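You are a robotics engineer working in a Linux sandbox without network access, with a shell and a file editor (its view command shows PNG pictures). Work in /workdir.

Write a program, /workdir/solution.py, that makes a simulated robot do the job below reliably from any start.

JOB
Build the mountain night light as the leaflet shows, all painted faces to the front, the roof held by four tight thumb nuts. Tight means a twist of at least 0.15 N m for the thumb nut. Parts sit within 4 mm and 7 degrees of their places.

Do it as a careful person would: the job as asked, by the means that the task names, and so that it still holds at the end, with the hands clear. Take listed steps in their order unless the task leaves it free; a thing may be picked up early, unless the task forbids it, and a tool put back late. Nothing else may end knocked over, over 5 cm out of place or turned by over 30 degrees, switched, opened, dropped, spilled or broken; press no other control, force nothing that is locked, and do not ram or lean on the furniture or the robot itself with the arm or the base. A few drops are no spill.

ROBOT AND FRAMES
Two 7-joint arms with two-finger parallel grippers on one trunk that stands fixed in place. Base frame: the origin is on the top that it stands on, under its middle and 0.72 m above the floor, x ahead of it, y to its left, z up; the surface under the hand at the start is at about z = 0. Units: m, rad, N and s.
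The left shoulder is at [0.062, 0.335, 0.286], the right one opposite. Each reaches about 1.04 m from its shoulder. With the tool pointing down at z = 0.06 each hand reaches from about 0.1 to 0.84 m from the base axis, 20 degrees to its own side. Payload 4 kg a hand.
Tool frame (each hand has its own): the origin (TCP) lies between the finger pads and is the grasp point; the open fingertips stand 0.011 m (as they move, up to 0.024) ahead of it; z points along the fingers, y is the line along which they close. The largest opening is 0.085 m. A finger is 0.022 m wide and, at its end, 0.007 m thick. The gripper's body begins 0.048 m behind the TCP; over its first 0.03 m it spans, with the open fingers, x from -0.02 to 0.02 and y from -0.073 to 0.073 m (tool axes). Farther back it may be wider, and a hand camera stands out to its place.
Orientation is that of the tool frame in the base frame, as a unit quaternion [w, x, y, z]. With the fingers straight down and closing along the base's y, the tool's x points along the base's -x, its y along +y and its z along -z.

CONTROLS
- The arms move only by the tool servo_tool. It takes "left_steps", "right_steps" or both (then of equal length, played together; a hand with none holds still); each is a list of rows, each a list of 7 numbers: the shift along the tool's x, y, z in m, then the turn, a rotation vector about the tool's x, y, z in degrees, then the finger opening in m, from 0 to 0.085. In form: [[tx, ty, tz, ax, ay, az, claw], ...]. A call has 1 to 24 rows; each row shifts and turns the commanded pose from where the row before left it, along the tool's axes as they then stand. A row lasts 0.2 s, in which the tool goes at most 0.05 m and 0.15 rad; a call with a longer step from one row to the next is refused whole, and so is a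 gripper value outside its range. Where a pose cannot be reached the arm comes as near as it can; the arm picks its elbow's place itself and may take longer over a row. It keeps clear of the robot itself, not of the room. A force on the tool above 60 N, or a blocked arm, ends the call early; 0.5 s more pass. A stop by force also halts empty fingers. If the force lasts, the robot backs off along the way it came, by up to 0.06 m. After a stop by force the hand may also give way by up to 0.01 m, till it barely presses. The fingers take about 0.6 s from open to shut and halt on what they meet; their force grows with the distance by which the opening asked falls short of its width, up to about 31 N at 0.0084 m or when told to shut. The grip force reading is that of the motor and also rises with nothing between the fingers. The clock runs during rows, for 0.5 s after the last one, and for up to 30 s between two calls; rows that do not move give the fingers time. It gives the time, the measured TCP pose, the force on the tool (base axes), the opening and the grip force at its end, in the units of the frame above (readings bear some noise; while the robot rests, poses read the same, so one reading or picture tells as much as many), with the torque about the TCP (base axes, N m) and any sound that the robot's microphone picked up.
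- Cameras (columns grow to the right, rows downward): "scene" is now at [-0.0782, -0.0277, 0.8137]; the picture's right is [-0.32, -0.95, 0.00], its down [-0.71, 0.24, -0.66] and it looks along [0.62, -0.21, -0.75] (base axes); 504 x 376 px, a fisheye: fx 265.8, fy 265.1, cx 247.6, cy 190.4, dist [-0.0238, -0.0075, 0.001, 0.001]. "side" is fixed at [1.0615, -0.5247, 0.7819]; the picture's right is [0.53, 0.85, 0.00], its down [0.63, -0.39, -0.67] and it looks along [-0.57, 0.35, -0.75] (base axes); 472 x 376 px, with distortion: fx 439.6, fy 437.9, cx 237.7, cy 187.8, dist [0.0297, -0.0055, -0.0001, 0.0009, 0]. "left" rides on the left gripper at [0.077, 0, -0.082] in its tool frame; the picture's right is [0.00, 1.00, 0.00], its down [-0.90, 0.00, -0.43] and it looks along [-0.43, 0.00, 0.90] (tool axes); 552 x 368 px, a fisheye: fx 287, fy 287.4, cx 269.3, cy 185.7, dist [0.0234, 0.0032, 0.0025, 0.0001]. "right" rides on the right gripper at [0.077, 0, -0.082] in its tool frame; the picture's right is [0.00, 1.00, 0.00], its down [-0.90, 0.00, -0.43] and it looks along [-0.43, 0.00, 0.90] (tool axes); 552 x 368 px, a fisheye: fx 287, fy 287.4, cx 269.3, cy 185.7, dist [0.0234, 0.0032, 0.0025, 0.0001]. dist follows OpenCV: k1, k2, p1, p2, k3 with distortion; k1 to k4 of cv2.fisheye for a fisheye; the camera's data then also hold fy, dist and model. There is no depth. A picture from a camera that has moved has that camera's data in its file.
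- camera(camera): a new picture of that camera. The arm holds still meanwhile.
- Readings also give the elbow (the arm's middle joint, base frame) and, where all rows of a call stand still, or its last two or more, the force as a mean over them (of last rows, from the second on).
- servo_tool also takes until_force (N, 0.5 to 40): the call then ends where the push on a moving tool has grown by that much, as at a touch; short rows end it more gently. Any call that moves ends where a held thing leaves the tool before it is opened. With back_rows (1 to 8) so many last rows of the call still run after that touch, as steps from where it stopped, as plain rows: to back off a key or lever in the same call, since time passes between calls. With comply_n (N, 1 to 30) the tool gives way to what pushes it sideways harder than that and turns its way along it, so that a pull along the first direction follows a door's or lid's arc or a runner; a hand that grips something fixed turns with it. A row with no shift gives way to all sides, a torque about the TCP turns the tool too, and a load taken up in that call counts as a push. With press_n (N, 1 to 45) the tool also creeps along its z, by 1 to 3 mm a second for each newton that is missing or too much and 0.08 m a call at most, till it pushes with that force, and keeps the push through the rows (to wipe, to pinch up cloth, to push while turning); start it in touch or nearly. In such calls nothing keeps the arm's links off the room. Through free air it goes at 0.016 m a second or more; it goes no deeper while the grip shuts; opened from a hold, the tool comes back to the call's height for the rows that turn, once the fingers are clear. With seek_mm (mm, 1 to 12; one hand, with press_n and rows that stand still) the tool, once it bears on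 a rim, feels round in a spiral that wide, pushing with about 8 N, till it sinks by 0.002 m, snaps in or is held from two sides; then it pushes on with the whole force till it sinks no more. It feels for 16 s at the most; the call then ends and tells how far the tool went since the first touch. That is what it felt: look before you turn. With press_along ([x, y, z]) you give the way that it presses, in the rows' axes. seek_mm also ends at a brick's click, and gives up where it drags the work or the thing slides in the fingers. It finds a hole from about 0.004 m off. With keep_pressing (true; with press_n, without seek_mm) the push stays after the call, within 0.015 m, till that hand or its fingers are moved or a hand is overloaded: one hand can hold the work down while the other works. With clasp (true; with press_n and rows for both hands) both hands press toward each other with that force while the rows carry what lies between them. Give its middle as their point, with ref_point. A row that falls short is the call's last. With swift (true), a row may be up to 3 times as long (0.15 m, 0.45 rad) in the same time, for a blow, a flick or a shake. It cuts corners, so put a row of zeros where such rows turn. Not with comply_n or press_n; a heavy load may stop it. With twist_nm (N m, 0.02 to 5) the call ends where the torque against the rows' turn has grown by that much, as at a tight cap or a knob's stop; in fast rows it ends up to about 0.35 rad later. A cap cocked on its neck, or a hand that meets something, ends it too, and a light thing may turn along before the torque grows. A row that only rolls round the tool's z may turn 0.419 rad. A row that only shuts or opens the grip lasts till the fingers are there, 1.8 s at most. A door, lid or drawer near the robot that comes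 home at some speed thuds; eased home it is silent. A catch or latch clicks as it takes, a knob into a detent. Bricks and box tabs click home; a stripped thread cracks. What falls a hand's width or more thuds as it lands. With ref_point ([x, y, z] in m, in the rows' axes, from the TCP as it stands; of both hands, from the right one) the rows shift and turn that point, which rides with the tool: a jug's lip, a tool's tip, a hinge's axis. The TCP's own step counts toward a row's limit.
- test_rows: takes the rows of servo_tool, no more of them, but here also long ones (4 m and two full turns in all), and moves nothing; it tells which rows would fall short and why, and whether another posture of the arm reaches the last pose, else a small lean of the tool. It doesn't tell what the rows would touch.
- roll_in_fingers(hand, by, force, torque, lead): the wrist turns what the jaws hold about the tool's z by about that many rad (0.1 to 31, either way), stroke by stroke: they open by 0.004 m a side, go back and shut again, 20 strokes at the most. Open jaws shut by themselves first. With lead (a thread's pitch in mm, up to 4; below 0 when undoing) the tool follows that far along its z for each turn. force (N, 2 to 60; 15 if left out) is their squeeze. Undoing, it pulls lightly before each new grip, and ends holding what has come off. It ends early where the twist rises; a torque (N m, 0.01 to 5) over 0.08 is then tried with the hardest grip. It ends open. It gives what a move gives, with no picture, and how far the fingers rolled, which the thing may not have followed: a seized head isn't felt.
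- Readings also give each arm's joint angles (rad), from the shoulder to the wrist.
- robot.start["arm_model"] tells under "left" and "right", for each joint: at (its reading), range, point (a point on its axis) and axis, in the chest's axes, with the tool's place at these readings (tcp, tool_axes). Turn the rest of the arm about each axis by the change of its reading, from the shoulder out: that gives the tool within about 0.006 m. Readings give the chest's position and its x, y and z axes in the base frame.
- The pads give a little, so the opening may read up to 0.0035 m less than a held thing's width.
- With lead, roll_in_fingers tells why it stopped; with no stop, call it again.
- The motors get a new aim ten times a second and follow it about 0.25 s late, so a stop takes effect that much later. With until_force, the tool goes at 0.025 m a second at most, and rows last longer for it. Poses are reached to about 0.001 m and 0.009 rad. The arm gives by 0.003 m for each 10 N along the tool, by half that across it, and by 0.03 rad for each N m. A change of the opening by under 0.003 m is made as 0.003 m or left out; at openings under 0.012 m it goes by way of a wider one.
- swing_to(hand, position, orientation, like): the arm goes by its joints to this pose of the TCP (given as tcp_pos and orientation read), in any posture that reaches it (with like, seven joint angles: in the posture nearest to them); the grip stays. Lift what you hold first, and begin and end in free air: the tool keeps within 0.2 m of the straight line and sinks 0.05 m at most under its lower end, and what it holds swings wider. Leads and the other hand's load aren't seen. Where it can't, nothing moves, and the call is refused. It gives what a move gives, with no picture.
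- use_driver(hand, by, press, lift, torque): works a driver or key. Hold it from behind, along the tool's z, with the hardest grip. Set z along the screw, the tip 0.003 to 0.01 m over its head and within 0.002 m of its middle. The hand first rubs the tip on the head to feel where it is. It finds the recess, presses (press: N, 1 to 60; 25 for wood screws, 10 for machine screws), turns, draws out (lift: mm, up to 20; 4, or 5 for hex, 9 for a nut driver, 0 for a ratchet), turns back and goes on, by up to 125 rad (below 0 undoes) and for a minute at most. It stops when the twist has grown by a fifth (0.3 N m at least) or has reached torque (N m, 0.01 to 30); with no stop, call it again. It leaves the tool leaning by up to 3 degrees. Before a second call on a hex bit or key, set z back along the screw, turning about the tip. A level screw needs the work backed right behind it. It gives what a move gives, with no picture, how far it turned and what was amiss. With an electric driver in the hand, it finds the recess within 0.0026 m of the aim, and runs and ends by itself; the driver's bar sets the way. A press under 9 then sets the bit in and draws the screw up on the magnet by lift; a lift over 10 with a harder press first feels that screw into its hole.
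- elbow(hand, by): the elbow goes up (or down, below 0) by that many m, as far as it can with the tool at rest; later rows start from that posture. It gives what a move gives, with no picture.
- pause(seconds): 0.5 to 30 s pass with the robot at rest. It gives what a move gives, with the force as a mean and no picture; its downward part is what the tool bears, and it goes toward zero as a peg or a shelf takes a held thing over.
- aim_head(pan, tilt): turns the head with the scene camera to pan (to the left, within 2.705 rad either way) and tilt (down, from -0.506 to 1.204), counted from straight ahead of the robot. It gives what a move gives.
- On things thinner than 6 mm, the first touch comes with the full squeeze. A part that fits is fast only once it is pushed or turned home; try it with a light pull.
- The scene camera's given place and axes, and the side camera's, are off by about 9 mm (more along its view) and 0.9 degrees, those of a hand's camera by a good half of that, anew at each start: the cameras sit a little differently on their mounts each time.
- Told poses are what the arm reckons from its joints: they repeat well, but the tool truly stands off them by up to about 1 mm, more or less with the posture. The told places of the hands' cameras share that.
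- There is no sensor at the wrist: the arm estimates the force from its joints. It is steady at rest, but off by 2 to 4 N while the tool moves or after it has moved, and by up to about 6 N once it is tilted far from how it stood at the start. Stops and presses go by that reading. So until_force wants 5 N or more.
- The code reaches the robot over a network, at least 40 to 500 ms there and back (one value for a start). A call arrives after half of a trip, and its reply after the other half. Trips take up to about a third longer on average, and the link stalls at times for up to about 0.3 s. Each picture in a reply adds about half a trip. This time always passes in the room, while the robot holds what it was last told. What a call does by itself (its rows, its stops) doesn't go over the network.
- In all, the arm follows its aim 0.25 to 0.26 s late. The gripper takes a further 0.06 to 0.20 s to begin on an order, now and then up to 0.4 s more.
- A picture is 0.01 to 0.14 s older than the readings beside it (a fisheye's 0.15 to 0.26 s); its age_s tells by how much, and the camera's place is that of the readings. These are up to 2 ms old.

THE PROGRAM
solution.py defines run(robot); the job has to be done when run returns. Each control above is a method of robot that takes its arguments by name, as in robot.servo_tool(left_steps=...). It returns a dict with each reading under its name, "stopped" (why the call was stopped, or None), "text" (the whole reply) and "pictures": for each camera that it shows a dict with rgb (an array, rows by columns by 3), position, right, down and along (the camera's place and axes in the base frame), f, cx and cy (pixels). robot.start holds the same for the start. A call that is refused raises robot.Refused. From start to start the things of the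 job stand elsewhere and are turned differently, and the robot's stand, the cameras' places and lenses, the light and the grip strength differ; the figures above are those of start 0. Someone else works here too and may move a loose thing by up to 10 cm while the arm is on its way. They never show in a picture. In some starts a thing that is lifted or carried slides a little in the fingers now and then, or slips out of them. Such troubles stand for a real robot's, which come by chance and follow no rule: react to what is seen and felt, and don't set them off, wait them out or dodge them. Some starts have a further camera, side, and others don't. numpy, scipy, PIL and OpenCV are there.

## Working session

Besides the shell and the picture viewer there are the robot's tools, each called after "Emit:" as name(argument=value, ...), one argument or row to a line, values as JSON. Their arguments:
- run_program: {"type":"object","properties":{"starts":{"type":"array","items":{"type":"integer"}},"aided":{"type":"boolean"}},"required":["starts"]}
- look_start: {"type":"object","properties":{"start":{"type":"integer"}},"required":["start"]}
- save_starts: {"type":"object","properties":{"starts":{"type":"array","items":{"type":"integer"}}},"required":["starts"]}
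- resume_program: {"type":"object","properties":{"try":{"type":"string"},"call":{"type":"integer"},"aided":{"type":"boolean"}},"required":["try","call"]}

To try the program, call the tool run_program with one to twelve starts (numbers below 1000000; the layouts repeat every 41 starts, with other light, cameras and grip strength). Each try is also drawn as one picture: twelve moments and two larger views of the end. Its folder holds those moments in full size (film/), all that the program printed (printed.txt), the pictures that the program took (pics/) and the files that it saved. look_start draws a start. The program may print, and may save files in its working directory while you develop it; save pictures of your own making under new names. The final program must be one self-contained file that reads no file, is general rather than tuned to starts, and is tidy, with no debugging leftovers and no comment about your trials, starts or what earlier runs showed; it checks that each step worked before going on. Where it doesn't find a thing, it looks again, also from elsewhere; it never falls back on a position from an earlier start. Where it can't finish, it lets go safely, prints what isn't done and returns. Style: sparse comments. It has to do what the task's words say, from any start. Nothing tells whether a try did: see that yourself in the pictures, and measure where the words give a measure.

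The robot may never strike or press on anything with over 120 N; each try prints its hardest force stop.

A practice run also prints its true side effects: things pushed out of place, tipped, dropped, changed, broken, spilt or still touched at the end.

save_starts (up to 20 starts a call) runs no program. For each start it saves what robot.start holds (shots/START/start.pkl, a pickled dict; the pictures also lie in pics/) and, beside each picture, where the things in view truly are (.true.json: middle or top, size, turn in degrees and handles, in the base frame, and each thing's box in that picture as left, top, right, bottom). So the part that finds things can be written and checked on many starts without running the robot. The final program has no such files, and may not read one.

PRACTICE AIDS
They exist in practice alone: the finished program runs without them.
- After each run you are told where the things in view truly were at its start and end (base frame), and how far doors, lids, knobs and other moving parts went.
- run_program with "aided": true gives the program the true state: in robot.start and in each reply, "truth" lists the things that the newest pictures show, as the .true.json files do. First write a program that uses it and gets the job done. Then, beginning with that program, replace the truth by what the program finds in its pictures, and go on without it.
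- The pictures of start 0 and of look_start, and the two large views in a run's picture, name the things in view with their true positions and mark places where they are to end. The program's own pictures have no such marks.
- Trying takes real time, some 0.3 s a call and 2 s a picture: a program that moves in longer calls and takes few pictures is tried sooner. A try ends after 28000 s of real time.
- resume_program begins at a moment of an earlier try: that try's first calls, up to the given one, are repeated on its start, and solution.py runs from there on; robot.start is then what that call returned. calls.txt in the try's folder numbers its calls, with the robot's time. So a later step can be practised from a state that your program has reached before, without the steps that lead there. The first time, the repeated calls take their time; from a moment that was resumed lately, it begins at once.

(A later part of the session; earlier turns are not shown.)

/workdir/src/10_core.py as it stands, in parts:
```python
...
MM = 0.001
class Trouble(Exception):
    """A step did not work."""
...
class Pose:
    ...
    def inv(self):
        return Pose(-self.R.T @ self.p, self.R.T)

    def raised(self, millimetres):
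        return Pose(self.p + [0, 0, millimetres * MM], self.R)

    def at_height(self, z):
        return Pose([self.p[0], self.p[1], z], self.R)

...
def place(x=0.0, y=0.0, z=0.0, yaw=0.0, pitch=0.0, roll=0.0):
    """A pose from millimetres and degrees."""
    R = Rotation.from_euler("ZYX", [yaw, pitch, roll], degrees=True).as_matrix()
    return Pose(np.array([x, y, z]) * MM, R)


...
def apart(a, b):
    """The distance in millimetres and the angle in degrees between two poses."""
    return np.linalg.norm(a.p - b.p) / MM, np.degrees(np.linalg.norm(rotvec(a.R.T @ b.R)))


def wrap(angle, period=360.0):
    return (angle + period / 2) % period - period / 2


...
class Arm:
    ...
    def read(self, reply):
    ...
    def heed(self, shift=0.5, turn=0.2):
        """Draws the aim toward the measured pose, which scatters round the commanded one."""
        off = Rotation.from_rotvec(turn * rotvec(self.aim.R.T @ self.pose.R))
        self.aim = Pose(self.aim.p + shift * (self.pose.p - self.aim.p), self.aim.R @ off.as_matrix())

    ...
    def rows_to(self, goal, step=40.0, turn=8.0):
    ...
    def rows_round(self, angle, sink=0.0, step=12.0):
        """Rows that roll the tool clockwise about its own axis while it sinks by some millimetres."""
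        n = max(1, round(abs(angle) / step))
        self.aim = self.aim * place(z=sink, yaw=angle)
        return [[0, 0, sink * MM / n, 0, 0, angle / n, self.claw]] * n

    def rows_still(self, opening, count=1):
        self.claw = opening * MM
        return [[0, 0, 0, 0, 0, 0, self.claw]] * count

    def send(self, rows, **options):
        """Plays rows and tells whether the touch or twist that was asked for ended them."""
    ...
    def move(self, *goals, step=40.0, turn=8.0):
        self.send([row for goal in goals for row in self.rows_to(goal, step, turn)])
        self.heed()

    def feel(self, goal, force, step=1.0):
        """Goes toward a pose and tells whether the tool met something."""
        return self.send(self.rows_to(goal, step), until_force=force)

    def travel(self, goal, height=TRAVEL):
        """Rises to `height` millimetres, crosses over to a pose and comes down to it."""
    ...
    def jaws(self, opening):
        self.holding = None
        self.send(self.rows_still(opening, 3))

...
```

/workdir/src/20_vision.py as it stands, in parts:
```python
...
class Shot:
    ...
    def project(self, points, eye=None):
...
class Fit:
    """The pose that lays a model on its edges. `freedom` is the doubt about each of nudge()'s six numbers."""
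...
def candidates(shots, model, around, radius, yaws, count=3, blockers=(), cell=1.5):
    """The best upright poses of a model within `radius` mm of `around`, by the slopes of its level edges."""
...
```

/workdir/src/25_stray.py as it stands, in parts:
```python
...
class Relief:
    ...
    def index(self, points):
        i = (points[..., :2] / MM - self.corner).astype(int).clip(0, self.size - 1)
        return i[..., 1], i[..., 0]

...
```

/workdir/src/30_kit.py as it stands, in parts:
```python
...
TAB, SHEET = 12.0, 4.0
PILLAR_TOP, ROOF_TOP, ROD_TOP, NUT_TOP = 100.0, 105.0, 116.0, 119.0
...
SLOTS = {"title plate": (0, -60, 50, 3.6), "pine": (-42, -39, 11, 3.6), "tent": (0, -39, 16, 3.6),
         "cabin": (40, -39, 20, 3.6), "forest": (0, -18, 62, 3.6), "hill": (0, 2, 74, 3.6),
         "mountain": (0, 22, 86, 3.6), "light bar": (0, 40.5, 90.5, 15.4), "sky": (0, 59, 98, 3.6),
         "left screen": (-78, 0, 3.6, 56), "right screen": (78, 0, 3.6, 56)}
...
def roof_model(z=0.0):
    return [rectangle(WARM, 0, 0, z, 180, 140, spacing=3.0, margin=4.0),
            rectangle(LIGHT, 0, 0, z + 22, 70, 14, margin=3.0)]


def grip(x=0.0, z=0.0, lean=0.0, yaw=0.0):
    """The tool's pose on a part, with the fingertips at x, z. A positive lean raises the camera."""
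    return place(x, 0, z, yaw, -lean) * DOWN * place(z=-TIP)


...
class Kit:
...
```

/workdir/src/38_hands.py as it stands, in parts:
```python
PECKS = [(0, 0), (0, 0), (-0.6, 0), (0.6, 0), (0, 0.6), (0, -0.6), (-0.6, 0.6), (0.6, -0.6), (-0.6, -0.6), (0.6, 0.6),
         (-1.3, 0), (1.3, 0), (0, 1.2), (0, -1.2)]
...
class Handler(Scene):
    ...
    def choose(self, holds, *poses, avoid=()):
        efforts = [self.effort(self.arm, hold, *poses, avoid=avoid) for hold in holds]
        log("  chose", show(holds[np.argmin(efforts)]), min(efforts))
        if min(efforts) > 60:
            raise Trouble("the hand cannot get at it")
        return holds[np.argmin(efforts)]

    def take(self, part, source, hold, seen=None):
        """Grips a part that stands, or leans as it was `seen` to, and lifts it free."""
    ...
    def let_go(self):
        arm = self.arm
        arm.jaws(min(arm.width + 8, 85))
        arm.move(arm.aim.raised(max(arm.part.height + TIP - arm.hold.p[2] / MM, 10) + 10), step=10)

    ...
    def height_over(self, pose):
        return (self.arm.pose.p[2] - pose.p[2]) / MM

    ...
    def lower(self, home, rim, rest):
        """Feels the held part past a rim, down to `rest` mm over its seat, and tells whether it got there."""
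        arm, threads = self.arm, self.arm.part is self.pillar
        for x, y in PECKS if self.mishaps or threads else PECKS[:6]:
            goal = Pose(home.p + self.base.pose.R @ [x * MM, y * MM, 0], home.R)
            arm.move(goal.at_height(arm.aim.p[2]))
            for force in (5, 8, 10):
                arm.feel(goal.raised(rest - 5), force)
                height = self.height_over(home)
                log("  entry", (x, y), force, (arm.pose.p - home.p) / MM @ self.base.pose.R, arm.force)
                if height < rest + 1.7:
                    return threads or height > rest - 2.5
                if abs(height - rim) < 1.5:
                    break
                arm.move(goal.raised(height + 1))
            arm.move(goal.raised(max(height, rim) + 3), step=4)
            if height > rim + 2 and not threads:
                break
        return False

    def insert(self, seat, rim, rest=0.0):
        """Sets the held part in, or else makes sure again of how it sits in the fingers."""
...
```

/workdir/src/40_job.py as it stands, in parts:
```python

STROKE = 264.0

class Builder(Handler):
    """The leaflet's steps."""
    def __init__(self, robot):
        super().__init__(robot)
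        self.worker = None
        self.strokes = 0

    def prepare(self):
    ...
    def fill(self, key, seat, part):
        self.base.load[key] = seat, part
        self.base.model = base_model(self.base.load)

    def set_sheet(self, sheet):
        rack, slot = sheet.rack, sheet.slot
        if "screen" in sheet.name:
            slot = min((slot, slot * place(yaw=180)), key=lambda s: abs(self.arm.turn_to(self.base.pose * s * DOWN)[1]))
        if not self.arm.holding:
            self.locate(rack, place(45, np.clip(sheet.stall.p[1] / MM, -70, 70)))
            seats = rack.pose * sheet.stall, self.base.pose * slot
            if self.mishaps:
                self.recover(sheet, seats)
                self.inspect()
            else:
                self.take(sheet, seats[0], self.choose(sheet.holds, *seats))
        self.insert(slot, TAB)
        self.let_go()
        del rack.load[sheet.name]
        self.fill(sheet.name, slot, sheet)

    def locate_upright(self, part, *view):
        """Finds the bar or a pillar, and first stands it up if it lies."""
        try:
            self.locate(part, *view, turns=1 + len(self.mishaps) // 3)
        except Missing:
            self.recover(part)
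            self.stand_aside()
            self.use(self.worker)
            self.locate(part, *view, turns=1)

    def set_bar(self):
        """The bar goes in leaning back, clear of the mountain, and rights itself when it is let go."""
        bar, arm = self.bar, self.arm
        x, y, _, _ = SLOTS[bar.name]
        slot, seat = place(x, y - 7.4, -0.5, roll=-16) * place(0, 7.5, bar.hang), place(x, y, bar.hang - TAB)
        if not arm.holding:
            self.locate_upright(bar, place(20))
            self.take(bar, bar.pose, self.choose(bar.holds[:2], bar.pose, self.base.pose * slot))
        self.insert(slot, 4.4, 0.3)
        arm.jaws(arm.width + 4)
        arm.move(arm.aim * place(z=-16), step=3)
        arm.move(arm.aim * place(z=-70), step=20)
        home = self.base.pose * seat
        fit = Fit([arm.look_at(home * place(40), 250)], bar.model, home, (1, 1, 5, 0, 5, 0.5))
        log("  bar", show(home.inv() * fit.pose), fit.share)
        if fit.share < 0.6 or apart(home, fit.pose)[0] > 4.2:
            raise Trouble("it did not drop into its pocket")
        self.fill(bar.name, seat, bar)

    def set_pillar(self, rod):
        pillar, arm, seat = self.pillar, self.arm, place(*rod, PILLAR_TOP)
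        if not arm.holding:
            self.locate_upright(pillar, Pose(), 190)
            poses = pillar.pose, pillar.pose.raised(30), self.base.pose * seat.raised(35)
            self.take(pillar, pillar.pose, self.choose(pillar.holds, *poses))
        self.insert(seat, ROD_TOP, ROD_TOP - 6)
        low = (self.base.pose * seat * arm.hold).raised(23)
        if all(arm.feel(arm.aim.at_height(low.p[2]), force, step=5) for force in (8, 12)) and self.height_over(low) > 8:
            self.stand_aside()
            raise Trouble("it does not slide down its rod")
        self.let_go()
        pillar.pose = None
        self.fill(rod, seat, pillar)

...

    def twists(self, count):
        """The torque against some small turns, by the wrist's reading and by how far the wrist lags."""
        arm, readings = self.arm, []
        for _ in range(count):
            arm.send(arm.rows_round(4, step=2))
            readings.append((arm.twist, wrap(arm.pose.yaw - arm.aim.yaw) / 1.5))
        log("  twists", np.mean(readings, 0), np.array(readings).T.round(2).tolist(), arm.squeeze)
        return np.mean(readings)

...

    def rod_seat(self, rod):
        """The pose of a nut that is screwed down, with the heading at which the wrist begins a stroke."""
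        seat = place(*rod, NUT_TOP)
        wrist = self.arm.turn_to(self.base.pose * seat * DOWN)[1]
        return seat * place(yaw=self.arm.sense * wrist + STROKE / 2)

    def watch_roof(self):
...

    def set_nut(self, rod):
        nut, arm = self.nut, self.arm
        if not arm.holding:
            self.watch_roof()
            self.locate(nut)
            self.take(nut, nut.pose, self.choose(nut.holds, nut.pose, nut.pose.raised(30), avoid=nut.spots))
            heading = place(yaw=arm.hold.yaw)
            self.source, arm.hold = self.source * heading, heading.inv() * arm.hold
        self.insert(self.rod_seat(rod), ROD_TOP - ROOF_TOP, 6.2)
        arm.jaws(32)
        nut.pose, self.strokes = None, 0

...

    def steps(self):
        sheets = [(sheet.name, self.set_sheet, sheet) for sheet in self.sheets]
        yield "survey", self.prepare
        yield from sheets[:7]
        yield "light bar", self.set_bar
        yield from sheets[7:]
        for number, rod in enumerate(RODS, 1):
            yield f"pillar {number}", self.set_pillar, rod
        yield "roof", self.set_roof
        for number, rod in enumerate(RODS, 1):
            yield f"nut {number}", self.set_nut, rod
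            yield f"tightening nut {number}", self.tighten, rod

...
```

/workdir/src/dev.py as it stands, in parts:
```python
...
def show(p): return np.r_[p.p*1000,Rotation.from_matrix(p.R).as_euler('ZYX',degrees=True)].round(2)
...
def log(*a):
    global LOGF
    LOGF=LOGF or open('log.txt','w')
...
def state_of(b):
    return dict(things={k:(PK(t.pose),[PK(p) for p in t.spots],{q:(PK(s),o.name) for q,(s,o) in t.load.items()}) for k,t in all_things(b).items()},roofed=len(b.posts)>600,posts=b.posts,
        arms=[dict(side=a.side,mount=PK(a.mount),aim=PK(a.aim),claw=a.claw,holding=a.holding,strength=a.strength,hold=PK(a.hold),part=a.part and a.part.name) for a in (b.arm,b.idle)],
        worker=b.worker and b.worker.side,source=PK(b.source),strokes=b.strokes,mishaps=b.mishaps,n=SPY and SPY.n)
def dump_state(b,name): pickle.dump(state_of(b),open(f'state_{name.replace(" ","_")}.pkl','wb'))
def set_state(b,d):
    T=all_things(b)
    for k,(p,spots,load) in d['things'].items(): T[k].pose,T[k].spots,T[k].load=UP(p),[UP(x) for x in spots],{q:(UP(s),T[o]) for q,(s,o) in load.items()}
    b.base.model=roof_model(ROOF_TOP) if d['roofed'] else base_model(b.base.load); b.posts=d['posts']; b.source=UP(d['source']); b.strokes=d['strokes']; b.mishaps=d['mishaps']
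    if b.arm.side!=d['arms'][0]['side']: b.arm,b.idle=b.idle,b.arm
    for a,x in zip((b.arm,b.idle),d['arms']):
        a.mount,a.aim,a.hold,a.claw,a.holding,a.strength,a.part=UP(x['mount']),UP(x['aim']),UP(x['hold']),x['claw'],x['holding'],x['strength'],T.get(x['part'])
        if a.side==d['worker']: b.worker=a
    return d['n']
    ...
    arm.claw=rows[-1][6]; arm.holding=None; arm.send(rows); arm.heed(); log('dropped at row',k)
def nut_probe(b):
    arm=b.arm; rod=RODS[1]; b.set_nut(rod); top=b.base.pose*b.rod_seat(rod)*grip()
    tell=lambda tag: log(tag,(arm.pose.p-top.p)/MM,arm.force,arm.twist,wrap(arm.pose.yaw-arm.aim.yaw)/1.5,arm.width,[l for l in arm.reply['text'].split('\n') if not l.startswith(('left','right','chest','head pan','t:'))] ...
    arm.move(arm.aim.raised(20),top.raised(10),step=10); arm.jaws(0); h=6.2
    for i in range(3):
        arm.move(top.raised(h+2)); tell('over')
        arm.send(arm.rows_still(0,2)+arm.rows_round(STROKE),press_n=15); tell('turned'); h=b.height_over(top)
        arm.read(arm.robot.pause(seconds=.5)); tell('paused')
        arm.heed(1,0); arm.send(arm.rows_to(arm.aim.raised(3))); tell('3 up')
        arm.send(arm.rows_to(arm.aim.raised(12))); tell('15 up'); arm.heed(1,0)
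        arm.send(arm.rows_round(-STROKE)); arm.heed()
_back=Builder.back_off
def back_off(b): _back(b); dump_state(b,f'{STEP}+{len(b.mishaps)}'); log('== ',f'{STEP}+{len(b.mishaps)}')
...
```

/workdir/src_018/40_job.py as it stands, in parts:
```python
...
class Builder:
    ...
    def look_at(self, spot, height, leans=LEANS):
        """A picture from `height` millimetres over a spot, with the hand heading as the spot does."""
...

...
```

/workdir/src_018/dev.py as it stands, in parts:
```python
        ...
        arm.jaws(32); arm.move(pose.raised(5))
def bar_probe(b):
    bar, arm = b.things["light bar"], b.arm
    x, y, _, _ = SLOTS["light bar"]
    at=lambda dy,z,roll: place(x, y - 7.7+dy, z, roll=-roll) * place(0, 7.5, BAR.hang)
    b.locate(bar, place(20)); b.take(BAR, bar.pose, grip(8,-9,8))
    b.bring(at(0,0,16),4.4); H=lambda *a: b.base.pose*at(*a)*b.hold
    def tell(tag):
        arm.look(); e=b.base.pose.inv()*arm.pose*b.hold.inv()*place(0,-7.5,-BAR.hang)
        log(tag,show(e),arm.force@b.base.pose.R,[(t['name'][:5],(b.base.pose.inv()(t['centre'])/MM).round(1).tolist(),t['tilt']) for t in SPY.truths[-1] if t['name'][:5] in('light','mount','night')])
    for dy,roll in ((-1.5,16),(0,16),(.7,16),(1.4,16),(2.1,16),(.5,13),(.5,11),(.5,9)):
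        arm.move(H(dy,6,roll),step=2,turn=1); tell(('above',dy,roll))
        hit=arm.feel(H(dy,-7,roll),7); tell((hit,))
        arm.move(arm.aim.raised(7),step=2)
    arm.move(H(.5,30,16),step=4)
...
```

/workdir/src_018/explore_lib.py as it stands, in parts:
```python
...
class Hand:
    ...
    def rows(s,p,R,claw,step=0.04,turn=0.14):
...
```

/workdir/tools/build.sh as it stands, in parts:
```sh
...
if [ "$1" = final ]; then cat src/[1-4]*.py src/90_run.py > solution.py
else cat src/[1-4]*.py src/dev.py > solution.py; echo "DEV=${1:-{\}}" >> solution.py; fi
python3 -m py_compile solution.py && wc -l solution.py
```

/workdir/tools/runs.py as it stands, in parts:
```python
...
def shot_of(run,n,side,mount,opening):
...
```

View /tmp/a.png

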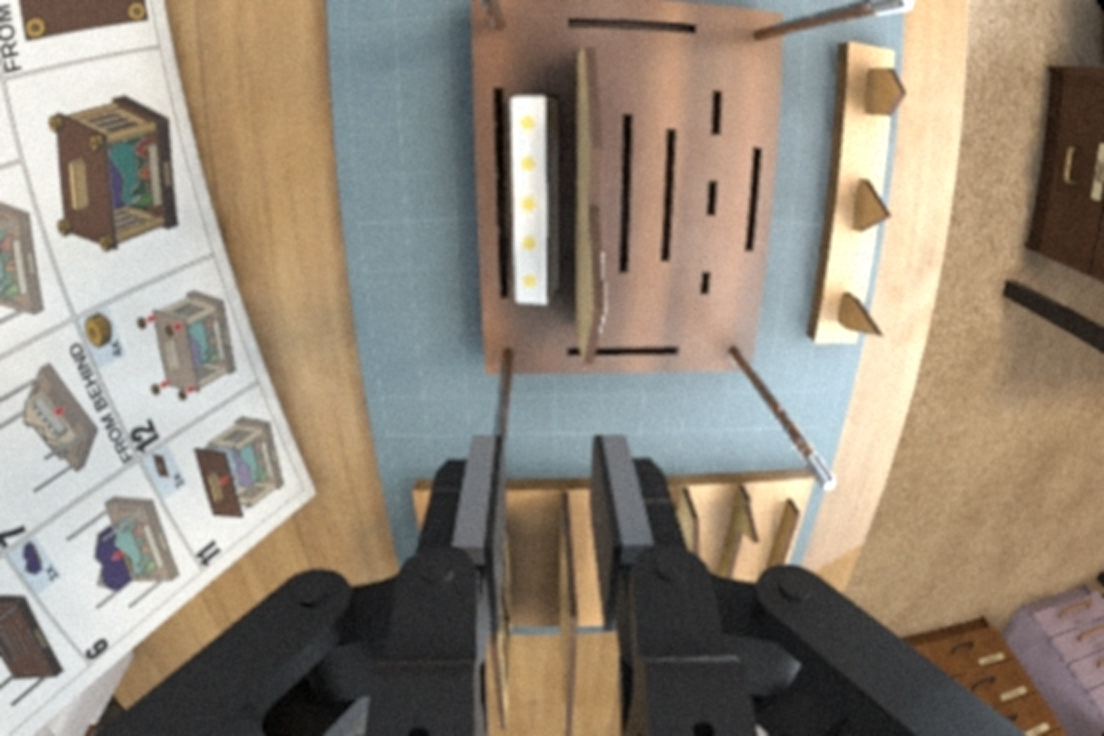

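```bash
cd /workdir && python3 - <<'E'
s=open('src/40_job.py').read()
s=s.replace('STROKE = 264.0','STROKE = 240.0\nTIGHT = 0.15')
s=s.replace("        self.worker = None\n        self.strokes = 0\n","        self.worker = None\n")
a=s.index('    def set_bar(self):'); b=s.index('    def set_pillar')
s=s[:a]+'''    def bar_is_home(self, seat):
        home = self.base.pose * seat
        fit = Fit([self.arm.look_at(home * place(40), 250)], self.bar.model, home, (1, 1, 5, 0, 5, 0.5))
        log("  bar", show(home.inv() * fit.pose), fit.share)
        return fit.share > 0.6 and apart(home, fit.pose)[0] < 4

    def tip_bar_in(self):
        """Strokes the top of the bar forward, which frees it if it is wedged in the pocket's mouth."""
        arm = self.arm
        over, near, past, low = (self.base.pose * place(0, y, z, roll=-6) for y, z in ((53, 45), (53, 28), (44, 19), (44, 10)))
        hold = self.choose([grip(yaw=90), grip(yaw=-90)], near)
        arm.claw = 0.0
        arm.travel(over * hold)
        for pose in (near, past, low):
            arm.feel(pose * hold, 8)
            log("  tip", show(self.base.pose.inv() * arm.pose * hold.inv()), arm.force)
        arm.move(over * hold, step=10)

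    def set_bar(self):
        """The bar goes in leaning back, clear of the mountain, and rights itself when it is let go."""
        bar, arm = self.bar, self.arm
        x, y, _, _ = SLOTS[bar.name]
        slot, seat = place(x, y - 7.4, -0.5, roll=-16) * place(0, 7.5, bar.hang), place(x, y, bar.hang - TAB)
        if not arm.holding:
            self.locate_upright(bar, place(20))
            self.take(bar, bar.pose, self.choose(bar.holds[:2], bar.pose, self.base.pose * slot))
        self.insert(slot, 4.4, 0.3)
        arm.move(Pose(self.base.pose.R @ [0, 0.8 * MM, 0]) * arm.aim)
        arm.jaws(arm.width + 4)
        arm.move(arm.aim * place(z=-16), step=3)
        arm.move(arm.aim * place(z=-70), step=20)
        for _ in range(3):
            if self.bar_is_home(seat):
                return self.fill(bar.name, seat, bar)
            self.tip_bar_in()
        raise Trouble("it did not drop into its pocket")

'''+s[b:]
a=s.index('    def twists(self'); b=s.index('    def rod_seat')
s=s[:a]+'''    def wind_back(self, top, force, angle):
        """Takes a press off the nut and turns the hand back above it."""
        arm = self.arm
        clear = Pose(top.p, arm.aim.R).at_height(arm.aim.p[2]).raised(force + 4)
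        arm.send(arm.rows_to(clear, step=7) + arm.rows_round(-angle))
        arm.aim = arm.aim.at_height(arm.pose.p[2])
        arm.heed()

    def stroke(self, top):
        """Spins the nut with the shut fingertips pressed on it, and tells how far over `top` it then stands."""
        arm = self.arm
        arm.send(arm.rows_to(top.at_height(arm.aim.p[2])) + arm.rows_still(0, 3) + arm.rows_round(STROKE), press_n=15)
        height, astray = self.height_over(top), np.hypot(*(arm.pose.p - top.p)[:2]) / MM
        log("  stroke", (arm.pose.p - top.p) / MM, arm.force, arm.twist, wrap(arm.pose.yaw - arm.aim.yaw) / 1.5, arm.width)
        self.wind_back(top, 15, STROKE)
        if not -3 < height < 9 or astray > 8:
            raise Trouble("the fingers missed the nut")
        return height

    def twist(self, top, presses):
        """Small turns with a press on the nut's middle; gives the torque, by its reading and by the wrist's lag."""
        arm, readings, unloaded = self.arm, [], self.arm.force
        for press in presses:
            shift = 0.5 * (top.p - arm.pose.p) + 0.3 * MM * (arm.force - unloaded)
            goal = Pose(shift * [1, 1, 0] * bool(press)) * arm.aim * place(yaw=5)
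            arm.send(arm.rows_to(goal, turn=2), **({"press_n": press} if press else {}))
            readings.append((arm.twist, wrap(arm.pose.yaw - arm.aim.yaw) / 1.5))
            log("    turn", press, (arm.pose.p - top.p) / MM, arm.force, np.array(readings[-1]))
        return np.mean(readings[-7:])

    def pull_tight(self, top):
        """Turns the nut under a hard press and tells whether it resists enough as the fingertips slip on it."""
        free = self.twist(top, [0] * 8)
        torque = self.twist(top, [15, 15, 30] + [45] * 11) - free
        self.wind_back(top, 45, 110)
        log("  tight?", torque)
        return torque > TIGHT

'''+s[b:]
a=s.index("        arm.jaws(32)\n        nut.pose, self.strokes"); b=s.index('    def steps(self)')
s=s[:a]+'''        self.let_go()
        nut.pose = None

    def tighten(self, rod):
        arm = self.arm
        if self.mishaps:
            self.watch_roof()
        top = self.base.pose * self.rod_seat(rod) * grip()
        arm.jaws(0)
        heights = [np.inf]
        for _ in range(18):
            if apart(arm.aim, top)[0] > 21:
                arm.travel(top.raised(12), top.p[2] / MM + 12)
            heights.append(self.stroke(top))
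            if heights[-1] < 2 and heights[-2] - heights[-1] < 0.35 and self.pull_tight(top):
                self.base.load[rod] = place(*rod, NUT_TOP), self.nut
                return
        raise Trouble("the nut does not come tight")

'''+s[b:]
open('src/40_job.py','w').write(s)
s=open('src/38_hands.py').read()
s=s.replace("PECKS if self.mishaps or threads else PECKS[:6]","PECKS if self.mishaps or not arm.part.symmetry else PECKS[:6]")
open('src/38_hands.py','w').write(s)
s=open('src/dev.py').read()
s=s.replace("strokes=b.strokes,","").replace("b.strokes=d['strokes']; ","")
a=s.index('def nut_probe'); b=s.index('_back=Builder.back_off')
s=s[:a]+'''def bar_probe(b):
    seat=place(0,40.5,14); b.bar_is_home(seat); b.tip_bar_in(); b.bar_is_home(seat)
'''+s[b:]
open('src/dev.py','w').write(s)
E
tools/build.sh '{"run":"019_start4","from":"nut 2","until":"nut 4"}'
```

```text
1603 solution.py
```

Emit:
resume_program(
  try="019_start4",
  call=365,
  aided=true,
)

```text
start 4: the program ran to its end; ended at 1146 s after 212 calls; force stops 0; side effects: none; picture: runs/022_start4/film.png
truly, at the start (base frame, m): night light base middle [0.469, -0.137, 0.079], turned 3.0 degrees; title plate middle [0.236, -0.27, 0.022], turned 3.0 degrees; tent figure middle [0.476, -0.264, 0.029], turned 3.0 degrees; pine figure middle [0.418, -0.267, 0.035], turned 3.0 degrees; cabin figure middle [0.536, -0.26, 0.03], turned 3.0 degrees; forest panel middle [0.234, -0.234, 0.037], turned 3.0 degrees; hill panel middle [0.232, -0.197, 0.042], turned 3.0 degrees; mountain panel middle [0.23, -0.16, 0.054], turned 3.0 degrees; sky panel middle [0.228, -0.123, 0.063], turned 3.0 degrees; side screen middle [0.225, -0.084, 0.063], turned 3.0 degrees; side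 screen middle [0.223, -0.045, 0.063], turned 3.0 degrees; light bar middle [0.462, -0.022, 0.021], turned 3.0 degrees; night light roof middle [0.685, -0.067, 0.034], turned 3.0 degrees; corner pillar middle [0.622, -0.185, 0.058], turned 3.0 degrees; corner pillar middle [0.67, -0.182, 0.058], turned 3.0 degrees; corner pillar middle [0.718, -0.179, 0.058], turned 3.0 degrees
truly, at the end (base frame, m): night light base middle [0.483, -0.147, 0.079], turned -22.0 degrees; title plate middle [0.237, -0.27, 0.022], turned 3.0 degrees; tent figure middle [0.477, -0.263, 0.029], turned 3.0 degrees; pine figure middle [0.419, -0.267, 0.035], turned 3.0 degrees; cabin figure middle [0.537, -0.26, 0.03], turned 3.0 degrees; forest panel middle [0.235, -0.233, 0.037], turned 3.0 degrees; hill panel middle [0.233, -0.196, 0.042], turned 3.0 degrees; mountain panel middle [0.491, -0.127, 0.068], turned -22.0 degrees; sky panel middle [0.228, -0.122, 0.063], turned 3.0 degrees; side screen middle [0.226, -0.083, 0.063], turned 3.0 degrees; side screen middle [0.224, -0.044, 0.063], turned 3.0 degrees; light bar middle [0.498, -0.11, 0.035], turned -22.0 degrees; night light roof middle [0.483, -0.148, 0.147], turned -22.0 degrees; corner pillar middle [0.534, -0.23, 0.084], turned -19.0 degrees; corner pillar middle [0.432, -0.065, 0.084], turned -22.0 degrees; corner pillar middle [0.577, -0.122, 0.084], turned -21.0 degrees
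```

```bash
cd /workdir && cat runs/022_start4/log.txt | tr -s ' ' | grep -v "turn 0" | cut -c1-140
```

```text
[365 634s] == nut 2
[368 640s] refit base [-3.49 -4.11 -0.15 1.36] 0.33 261
[371 642s] refit base [ 0.73 -0.63 -0.22 -1.3 ] 0.98 261
[374 644s] refit base [-0.3 0.06 -0.07 -0.05] 0.97 260
[377 648s] refit nut [ 0.74 -1.13 -0.05 0. ] 1.0 48
[377 648s] chose [ 0. 0. 12.8 0. 0. 180. ] 0.0
[382 655s] gripped [-0.1 -0.04 0.1 -0.18 0.11 -0. ] 22.7 21.7 [-2.7 -0.1 1.2]
[387 669s] entry (0, 0) 5 [-0.31 0.07 10.77] [-2. -1.2 3.4]
[390 672s] entry (0, 0) 5 [ 0.62 -0.25 10.67] [-1.7 -0.1 3.5]
[393 676s] entry (-0.6, 0) 5 [-0.59 0.95 6.27] [ 0.9 -0.3 0.2]
[395 679s] == tightening nut 2
[398 689s] stroke [1.17 0.73 4.97] [-2.5 0.6 13.9] 0.17 0.12 0.0
[400 702s] stroke [1.67 0.33 4.27] [-1.3 -0.3 14.7] 0.14 0.22 0.0
[402 714s] stroke [ 1.17 -0.37 3.37] [-2.8 -2.7 13.7] 0.44 0.07 0.0
[404 727s] stroke [ 1.17 -0.37 2.87] [-4.6 -1.7 16.7] 0.21 -0.1 0.0
[406 740s] stroke [1.07 0.23 2.27] [-5.5 -3. 15.5] 0.46 0.12 0.0
[408 752s] stroke [0.97 0.03 1.37] [-4.2 -3.3 15.2] 0.2 -0.1 0.0
[410 765s] stroke [ 1.37 -0.67 1.17] [-1.8 -3.1 13.8] 0.33 -0.1 0.0
[420 781s] turn 15 [-0.13 -0.07 0.87] [-1.9 -0.7 6.6] [ 0.37 -0.03]
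[421 782s] turn 15 [0.27 0.23 0.87] [-3. -0.5 12.9] [ 0.39 -0.15]
[422 783s] turn 30 [0.87 0.43 0.87] [-6.7 -4.2 29.7] [ 0.19 -0.02]
[423 784s] turn 45 [1.97 0.93 0.87] [-8.4 -3.8 43.3] [ 0.15 -0.04]
[424 785s] turn 45 [-0.13 0.53 0.67] [-3.9 -2.1 44.7] [ 0.17 -0.01]
[425 786s] turn 45 [-0.13 0.63 0.67] [-2.6 -0.3 43.9] [ 0.22 -0.13]
[426 788s] turn 45 [-0.23 0.73 0.67] [-2.5 2.3 42.4] [0.21 0.06]
[427 789s] turn 45 [-0.23 0.73 0.67] [-2.1 0.1 46.1] [ 0.17 -0.07]
[428 790s] turn 45 [-0.23 0.83 0.67] [-2.1 0.5 45.4] [ 0.11 -0.06]
[429 791s] turn 45 [-0.33 0.83 0.67] [-0.6 2.1 44.4] [ 0.18 -0.13]
[430 792s] turn 45 [-0.23 0.93 0.67] [-0.5 2. 43.9] [ 0.22 -0.13]
[431 794s] turn 45 [-0.23 1.03 0.67] [-4.7 -0.5 45.7] [0.22 0.06]
[432 795s] turn 45 [-0.23 1.03 0.67] [-1.2 3.5 43.9] [0.16 0.04]
[433 796s] turn 45 [-0.23 1.03 0.67] [-1.5 1.9 45.4] [ 0.27 -0.08]
[434 800s] tight? 0.01
[435 808s] stroke [ 1.87 -0.57 -0.03] [-3.8 -1.9 14.2] 0.23 -0.1 0.0
[437 820s] stroke [ 4.27 0.13 -0.43] [ 3.8 0.5 14.9] 0.33 -0.04 0.0
[439 833s] stroke [ 4.17 -0.17 -0.63] [ 1.3 -1.1 15.1] 0.19 -0.1 0.0
[449 848s] turn 15 [ 0.67 -0.07 -0.33] [-3.4 -0.5 5.4] [ 0.4 -0.13]
[450 850s] turn 15 [ 1.17 0.23 -0.43] [-2.9 -2. 15.2] [ 0.51 -0.19]
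[451 851s] turn 30 [ 1.57 0.53 -0.43] [-3.1 -3.7 26.8] [ 0.5 -0.13]
[452 852s] turn 45 [ 1.67 0.73 -0.23] [-3.8 -4.4 43.5] [0.42 0.01]
[453 853s] turn 45 [ 1.97 -0.17 -0.43] [-0.9 -3.9 45.4] [ 0.33 -0.11]
[454 854s] turn 45 [ 2.37 -0.37 -0.43] [ 0.8 0.1 43.5] [ 0.33 -0.02]
[455 855s] turn 45 [ 2.57 -0.77 -0.33] [ 1.2 -3.1 44.2] [ 0.36 -0.04]
[456 857s] turn 45 [ 2.87 -0.97 -0.33] [ 3.2 -4.1 45.2] [ 0.46 -0.08]
[457 858s] turn 45 [ 3.17 -1.57 -0.43] [ 4.7 -3.2 45.5] [ 0.47 -0.12]
[458 859s] turn 45 [ 3.57 -2.17 -0.43] [ 2.4 -4.9 45.6] [ 0.48 -0.19]
[459 860s] turn 45 [ 3.67 -2.47 -0.43] [ 7.1 -4.5 45.5] [ 0.37 -0.12]
[460 861s] turn 45 [ 4.27 -2.87 -0.23] [ 4.7 -5.1 45.4] [ 0.29 -0.32]
[461 862s] turn 45 [ 4.27 -3.37 -0.13] [ 5.9 -6.5 43.9] [ 0.41 -0.29]
[462 864s] turn 45 [ 4.47 -3.37 -0.13] [ 5. -7.2 46. ] [ 0.43 -0.24]
[463 868s] tight? 0.04
[464 875s] stroke [ 4.17 0.43 -0.43] [ 0.5 -1.5 15.9] 0.37 -0.31 0.0
[474 891s] turn 15 [ 0.87 0.43 -0.33] [-2.1 -1.3 12.2] [ 0.27 -0.13]
[475 892s] turn 15 [ 1.57 0.63 -0.43] [-0.8 -2. 13.9] [ 0.33 -0.3 ]
[476 893s] turn 30 [ 2.07 1.03 -0.63] [-4.6 -3.1 27.3] [ 0.43 -0.17]
[477 894s] turn 45 [ 2.57 1.73 -0.23] [-5.3 -3.5 43.4] [ 0.4 -0.25]
[478 895s] turn 45 [ 2.67 1.03 -0.33] [ 0.4 -3.1 43.2] [ 0.52 -0.16]
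[479 896s] turn 45 [ 2.87 0.23 -0.53] [ 2.6 -5.2 44.6] [ 0.54 -0.07]
[480 898s] turn 45 [ 3.27 -0.27 -0.53] [ 0.3 -4.9 47.3] [ 0.65 -0.14]
[481 899s] turn 45 [ 2.97 -0.67 -0.53] [ 3.6 -4. 44.9] [ 0.62 -0.11]
[482 900s] turn 45 [ 3.37 -0.97 -0.53] [ 4.9 -6. 45.5] [ 0.63 -0.22]
[483 901s] turn 45 [ 3.87 -1.47 -0.43] [ 3.8 -4.8 45.8] [ 0.61 -0.24]
[484 902s] turn 45 [ 4.17 -1.77 -0.43] [ 3.7 -6. 45.3] [ 0.55 -0.13]
[485 903s] turn 45 [ 4.17 -2.37 -0.33] [ 6.7 -3.6 44. ] [ 0.57 -0.32]
[486 905s] turn 45 [ 4.37 -2.47 -0.33] [ 4.7 -6.8 46.7] [ 0.45 -0.33]
[487 906s] turn 45 [ 4.57 -2.87 -0.23] [ 5.4 -7.4 46.4] [ 0.49 -0.18]
[488 910s] tight? 0.22
[488 910s] == nut 3
[491 916s] refit base [-4.19 8.13 -0.15 -5.89] 0.93 250
[494 919s] refit nut [ 0.31 -0.4 -0.03 0. ] 1.0 48
[494 919s] chose [ 0. 0. 12.8 0. 0. 180. ] 0.0
[499 926s] gripped [-0.05 0.49 0. 0.17 0. 0.11] 22.7 22.1 [-1.7 -1.7 2.5]
[504 940s] entry (0, 0) 5 [ 0.01 -0.01 5.57] [-3.3 -1.6 3.1]
[506 943s] == tightening nut 3
[509 953s] stroke [-0.45 0.86 4.97] [-6.2 -0.1 14.3] 0.38 0.43 0.0
[511 966s] stroke [-0.75 0.26 4.47] [-4.7 -2.2 14.7] 0.34 0.15 0.0
[513 978s] stroke [0.25 0.36 3.57] [-4.8 -0.5 13. ] 0.4 0.21 0.0
[515 991s] stroke [0.05 0.56 2.77] [-6.2 -0.2 14. ] 0.07 0.05 0.0
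[517 1004s] stroke [0.15 0.66 2.37] [-5.2 -0.7 14.5] 0.31 0.05 0.0
[519 1016s] stroke [0.05 0.36 1.47] [-4.3 -2.5 14.9] 0.16 -0.17 0.0
[521 1029s] stroke [0.15 0.06 0.97] [-3.9 -1.4 16.4] 0.11 0.15 0.0
[523 1042s] stroke [0.95 0.46 0.27] [-4.4 -1.7 16.2] 0.43 -0.01 0.0
[525 1055s] stroke [ 0.45 0.86 -0.33] [-4. -1.6 13.7] -0.11 -0.06 0.0
[527 1068s] stroke [ 0.95 -0.34 -0.23] [-4.6 -6.3 16.1] 0.23 -0.06 0.0
[537 1083s] turn 15 [0.35 0.06 2.27] [-2.7 0.2 2.8] [ 0.22 -0.14]
[538 1084s] turn 15 [ 0.85 0.26 -0.23] [-1.7 -2.5 14.2] [ 0.01 -0.11]
[539 1086s] turn 30 [ 1.15 0.16 -0.23] [-6.2 -6.2 30.3] [0.17 0.17]
[540 1087s] turn 45 [ 1.25 -0.04 -0.23] [-6.5 -2. 44.4] [0.28 0.2 ]
[541 1088s] turn 45 [ 1.65 -0.24 -0.43] [-2.1 -1. 46.7] [0.36 0.17]
[542 1089s] turn 45 [ 2.15 -0.44 -0.43] [-3.2 -0.7 43.9] [0.35 0.1 ]
[543 1090s] turn 45 [ 2.35 -0.64 -0.53] [-0.7 -3. 44.7] [0.42 0.19]
[544 1091s] turn 45 [ 2.25 -0.84 -0.53] [ 0.1 -3.1 45. ] [0.39 0.11]
[545 1092s] turn 45 [ 2.75 -1.34 -0.63] [ 0.8 -0.9 45.7] [0.2 0.13]
[546 1094s] turn 45 [ 2.75 -1.54 -0.63] [ 0.3 -2.6 46. ] [0.39 0.07]
[547 1095s] turn 45 [ 2.55 -1.64 -0.63] [ 0.8 -4.3 45.5] [0.4 0.03]
[548 1096s] turn 45 [ 1.85 -2.14 -0.43] [ 2.4 -4.8 44.5] [ 0.32 -0.09]
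[549 1097s] turn 45 [ 2.25 -2.44 -0.43] [ 0.8 -4.3 46.6] [0.45 0.03]
[550 1098s] turn 45 [ 2.35 -2.84 -0.53] [ 0.9 -5.1 43.2] [ 0.42 -0.03]
[551 1102s] tight? 0.13
[553 1111s] stroke [ 1.85 -0.34 -0.43] [-2.7 -3.2 14.4] 0.1 0.05 0.0
[563 1126s] turn 15 [-0.15 -0.24 -0.03] [-1.9 0. 1.5] [ 0.25 -0.12]
[564 1127s] turn 15 [ 0.85 -0.24 -0.53] [-3.8 -2.5 15.5] [ 0.34 -0.2 ]
[565 1129s] turn 30 [ 1.15 -0.34 -0.53] [-4.4 -3.2 26.1] [0.42 0.08]
[566 1130s] turn 45 [ 1.25 -0.64 -0.63] [-5.1 -3.8 46. ] [0.44 0.21]
[567 1131s] turn 45 [ 1.55 -0.74 -0.53] [-2.8 -3.7 43.6] [0.49 0.19]
[568 1132s] turn 45 [ 1.65 -0.94 -0.53] [-0.8 -0.8 41.9] [ 0.27 -0.1 ]
[569 1133s] turn 45 [ 1.65 -1.14 -0.53] [-0.7 -3.5 46.1] [0.35 0.1 ]
[570 1135s] turn 45 [ 1.05 -1.74 -0.63] [ 1.1 -1.3 44. ] [0.1 0.08]
[571 1136s] turn 45 [ 1.15 -1.44 -0.63] [ 0. -1.6 46.1] [0.3 0.04]
[572 1137s] turn 45 [ 1.15 -1.44 -0.63] [ 0.7 -2.8 46.2] [ 0.33 -0.09]
[573 1138s] turn 45 [ 0.55 -1.64 -0.63] [ 1.5 -3.3 44.2] [ 0.52 -0.06]
[574 1139s] turn 45 [ 1.05 -2.24 -0.63] [ 1.8 -2.9 44.7] [ 0.53 -0.01]
[575 1140s] turn 45 [ 1.55 -2.74 -0.53] [ 0.1 -2.8 47.3] [0.44 0.04]
[576 1142s] turn 45 [ 1.15 -3.04 -0.53] [ 1.3 -4.2 43.3] [0.39 0.06]
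[577 1146s] tight? 0.21
[577 1146s] STOP before nut 4
[577 1146s] real 1918.1
```

```bash
cd /workdir && grep -h roll_in_fingers runs/0*/trace.txt | sed -E 's/^[0-9]+ [0-9.]+ //; s/\} \[.*\] [0-9.]+ [0-9.]+ \[[^]]*\]/}/' | sed -E 's/"(left|right) joints allow[^"]*",? ?//g' | cut -c1-330 | sed -E 's/[0-9]+\.[0-9]+ rad/N rad/g' | sort | uniq -c | sort -rn | head -20; grep "turn 0" runs/022_start4/log.txt | tr -d '[]' | awk '{printf "%s/%s ", $(NF-1), $NF; if (NR%8==0) print ""}'
```

```text
      4 roll_in_fingers {'hand': 'left', 'by': 31, 'force': 15, 'torque': 0.25, 'lead': 1} None ['fingers rolled: 15.708', 'strokes: 6']
      2 roll_in_fingers {'hand': 'right', 'by': 6.3, 'force': 15, 'torque': 0.25, 'lead': 1} the grip shut on nothing ['heard: thud', 'fingers rolled: 3.316', 'strokes: 2', 'stopped: the grip shut on nothing']
      1 roll_in_fingers {'hand': 'right', 'by': 6.3, 'force': 15, 'torque': 0.25, 'lead': 1} the grip shut on nothing ['heard: thud, thud', 'fingers rolled: 0.524', 'strokes: 1', 'stopped: the grip shut on nothing']
      1 roll_in_fingers {'hand': 'right', 'by': 6.3, 'force': 15, 'torque': 0.25, 'lead': 1} the grip shut on nothing ['heard: thud', 'fingers rolled: 3.84', 'strokes: 2', 'stopped: the grip shut on nothing']
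      1 roll_in_fingers {'hand': 'right', 'by': 6.3, 'force': 15, 'torque': 0.25, 'lead': 1} the grip shut on nothing ['heard: thud', 'fingers rolled: 3.665', 'strokes: 2', 'stopped: the grip shut on nothing']
      1 roll_in_fingers {'hand': 'right', 'by': 6.3, 'force': 15, 'torque': 0.25, 'lead': 1} the grip shut on nothing ['heard: thud', 'fingers rolled: 2.094', 'strokes: 2', 'stopped: the grip shut on nothing']
      1 roll_in_fingers {'hand': 'right', 'by': 6.3, 'force': 15, 'torque': 0.25, 'lead': 1} the grip shut on nothing ['heard: thud', 'fingers rolled: 0.698', 'strokes: 1', 'stopped: the grip shut on nothing']
      1 roll_in_fingers {'hand': 'right', 'by': 6.3, 'force': 15, 'torque': 0.25, 'lead': 1} the grip shut on nothing ['fingers rolled: 1.047', 'strokes: 1', 'stopped: the grip shut on nothing']
      1 roll_in_fingers {'hand': 'right', 'by': 15, 'force': 15, 'torque': 0.22, 'lead': 1} the twist at the wrist rose to the torque asked for ['fingers rolled: 2.025', 'strokes: 4', 'stopped: the twist at the wrist rose to the torque asked for']
      1 roll_in_fingers {'hand': 'right', 'by': 15, 'force': 15, 'torque': 0.22, 'lead': 1} None ['fingers rolled: 14.992', 'strokes: 6']
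      1 roll_in_fingers {'hand': 'left', 'by': 6.3, 'force': 15, 'torque': 0.25, 'lead': 1} the grip shut on nothing ['heard: thud', 'fingers rolled: 5.411', 'strokes: 2', 'stopped: the grip shut on nothing']
      1 roll_in_fingers {'hand': 'left', 'by': 6.3, 'force': 15, 'torque': 0.25, 'lead': 1} the grip shut on nothing ['heard: thud', 'fingers rolled: 5.236', 'strokes: 2', 'stopped: the grip shut on nothing']
      1 roll_in_fingers {'hand': 'left', 'by': 6.3, 'force': 15, 'torque': 0.25, 'lead': 1} the grip shut on nothing ['heard: thud', 'fingers rolled: 5.061', 'strokes: 2', 'stopped: the grip shut on nothing']
      1 roll_in_fingers {'hand': 'left', 'by': 6.3, 'force': 15, 'torque': 0.25, 'lead': 1} the force on the tool changed by as much as was asked; the commanded pose is now the measured one ['stopped: the force on the tool changed by as much as was asked; the commanded pose is now the measured one', 'fingers rolled: 1.047', 'strokes: 1'
      1 roll_in_fingers {'hand': 'left', 'by': 6.3, 'force': 15, 'torque': 0.25, 'lead': 1} None ['fingers rolled: 6.301', 'strokes: 3']
      1 roll_in_fingers {'hand': 'left', 'by': 31, 'force': 15, 'torque': 0.25, 'lead': 1} None ['fingers rolled: 14.137', 'strokes: 6']
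0.11/0.12 0.09/-0.1 0.15/-0.06 0.12/0.01 0.13/-0.04 0.08/0.08 0.2/-0.07 0.29/-0.1 
0.21/-0.03 0.19/-0.1 0.26/-0.06 0.34/-0.16 0.33/-0.14 0.29/-0.09 0.23/-0.14 0.18/-0.16 
0.26/-0.2 0.24/-0.28 0.15/-0.23 0.24/-0.26 0.15/-0.32 0.08/-0.13 0.01/-0.18 0.15/-0.31 
0.2/0.03 0.31/-0.02 0.19/0.02 0.18/-0.12 0.19/-0.08 0.11/-0.1 0.17/-0.01 0.19/-0.03 
0.12/-0.03 0.09/-0.18 0.08/-0.2 0.1/-0.18 0.11/-0.07 0.09/-0.19 0.23/-0.34 0.26/-0.12 
```

```bash
cd /workdir && cat > /tmp/t.py <<'E'
exec(open('tools/runs.py').read())
def log(*a): pass
st=pickle.load(open('runs/019_start4/state_nut_2.pkl','rb')); mount=Pose(*st['arms'][0]['mount']); B=Pose(*st['things']['base'][0])*place(.7,-.6,0,-1.3)
K=Kit(); rows=[]
for n in (421,446,471):
    s=shot_of('020_start4',n,'right',mount,60); s.blockers=[]
    g=candidates([s],K.nut.model,place(409.5,-76.5,153),12,[0.],1,cell=.5)[0][1]
    f=Fit([s],K.nut.model,g,(1,1,0,0,0,0)); P=f.pose
    r=Fit([s],roof_model(0),P*place(0,0,-14,-5)*place(78,-58),(2,2,0,0,0,2)); print(n,show(P),f.share,show(r.pose),r.share)
    a=np.radians(np.arange(-70,70,.15))+np.radians(r.pose.yaw); z=np.arange(-1,-12,-.1)
    pts=np.stack(np.broadcast_arrays(11.5*np.cos(a)[None],11.5*np.sin(a)[None],z[:,None]),-1)*MM+P.p
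    im=cv2.remap(s.rgb,s.project(pts).astype(np.float32),None,cv2.INTER_CUBIC); rows.append(im)
    prof=im[25:85,:,0].mean(0); prof=(prof-cv2.GaussianBlur(prof[None],(0,0),60)[0])*np.hanning(len(prof)); aa=np.radians(np.arange(-70,70,.15))
    print([(N,round(abs(c:=(prof*np.exp(1j*N*aa)).sum())),round(np.degrees(np.angle(c))/N,1)) for N in (18,20,22,24,26,28,30,32,36)])
im=np.vstack(rows); cv2.imwrite('/tmp/a.png',np.clip((im-20)*2.2,0,255)[...,::-1].astype(np.uint8))
E
python3 /tmp/t.py
```

```text
421 [409.67 -75.34 153.     0.     0.     0.  ] 0.9375 [ 481.29 -139.57  139.     -4.89    0.      0.  ] 0.5454545454545454
[(18, 57, np.float64(-8.4)), (20, 108, np.float64(-8.2)), (22, 296, np.float64(0.7)), (24, 740, np.float64(0.8)), (26, 603, np.float64(1.0)), (28, 204, np.float64(2.4)), (30, 288, np.float64(4.0)), (32, 354, np.float64(3.5)), (36, 138, np.float64(4.9))]
446 [409.98 -75.1  153.     0.     0.     0.  ] 0.8541666666666666 [ 481.38 -139.46  139.     -5.03    0.      0.  ] 0.5891891891891892
[(18, 259, np.float64(-2.5)), (20, 172, np.float64(-2.7)), (22, 384, np.float64(-0.0)), (24, 918, np.float64(0.5)), (26, 845, np.float64(0.9)), (28, 402, np.float64(2.5)), (30, 358, np.float64(3.7)), (32, 221, np.float64(2.2)), (36, 155, np.float64(2.6))]
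471 [410.33 -74.57 153.     0.     0.     0.  ] 0.9166666666666666 [ 481.08 -139.32  139.     -5.33    0.      0.  ] 0.5828877005347594
[(18, 142, np.float64(2.0)), (20, 241, np.float64(5.0)), (22, 280, np.float64(1.5)), (24, 695, np.float64(0.1)), (26, 530, np.float64(0.2)), (28, 83, np.float64(5.7)), (30, 248, np.float64(-5.7)), (32, 15, np.float64(0.1)), (36, 182, np.float64(2.7))]
```

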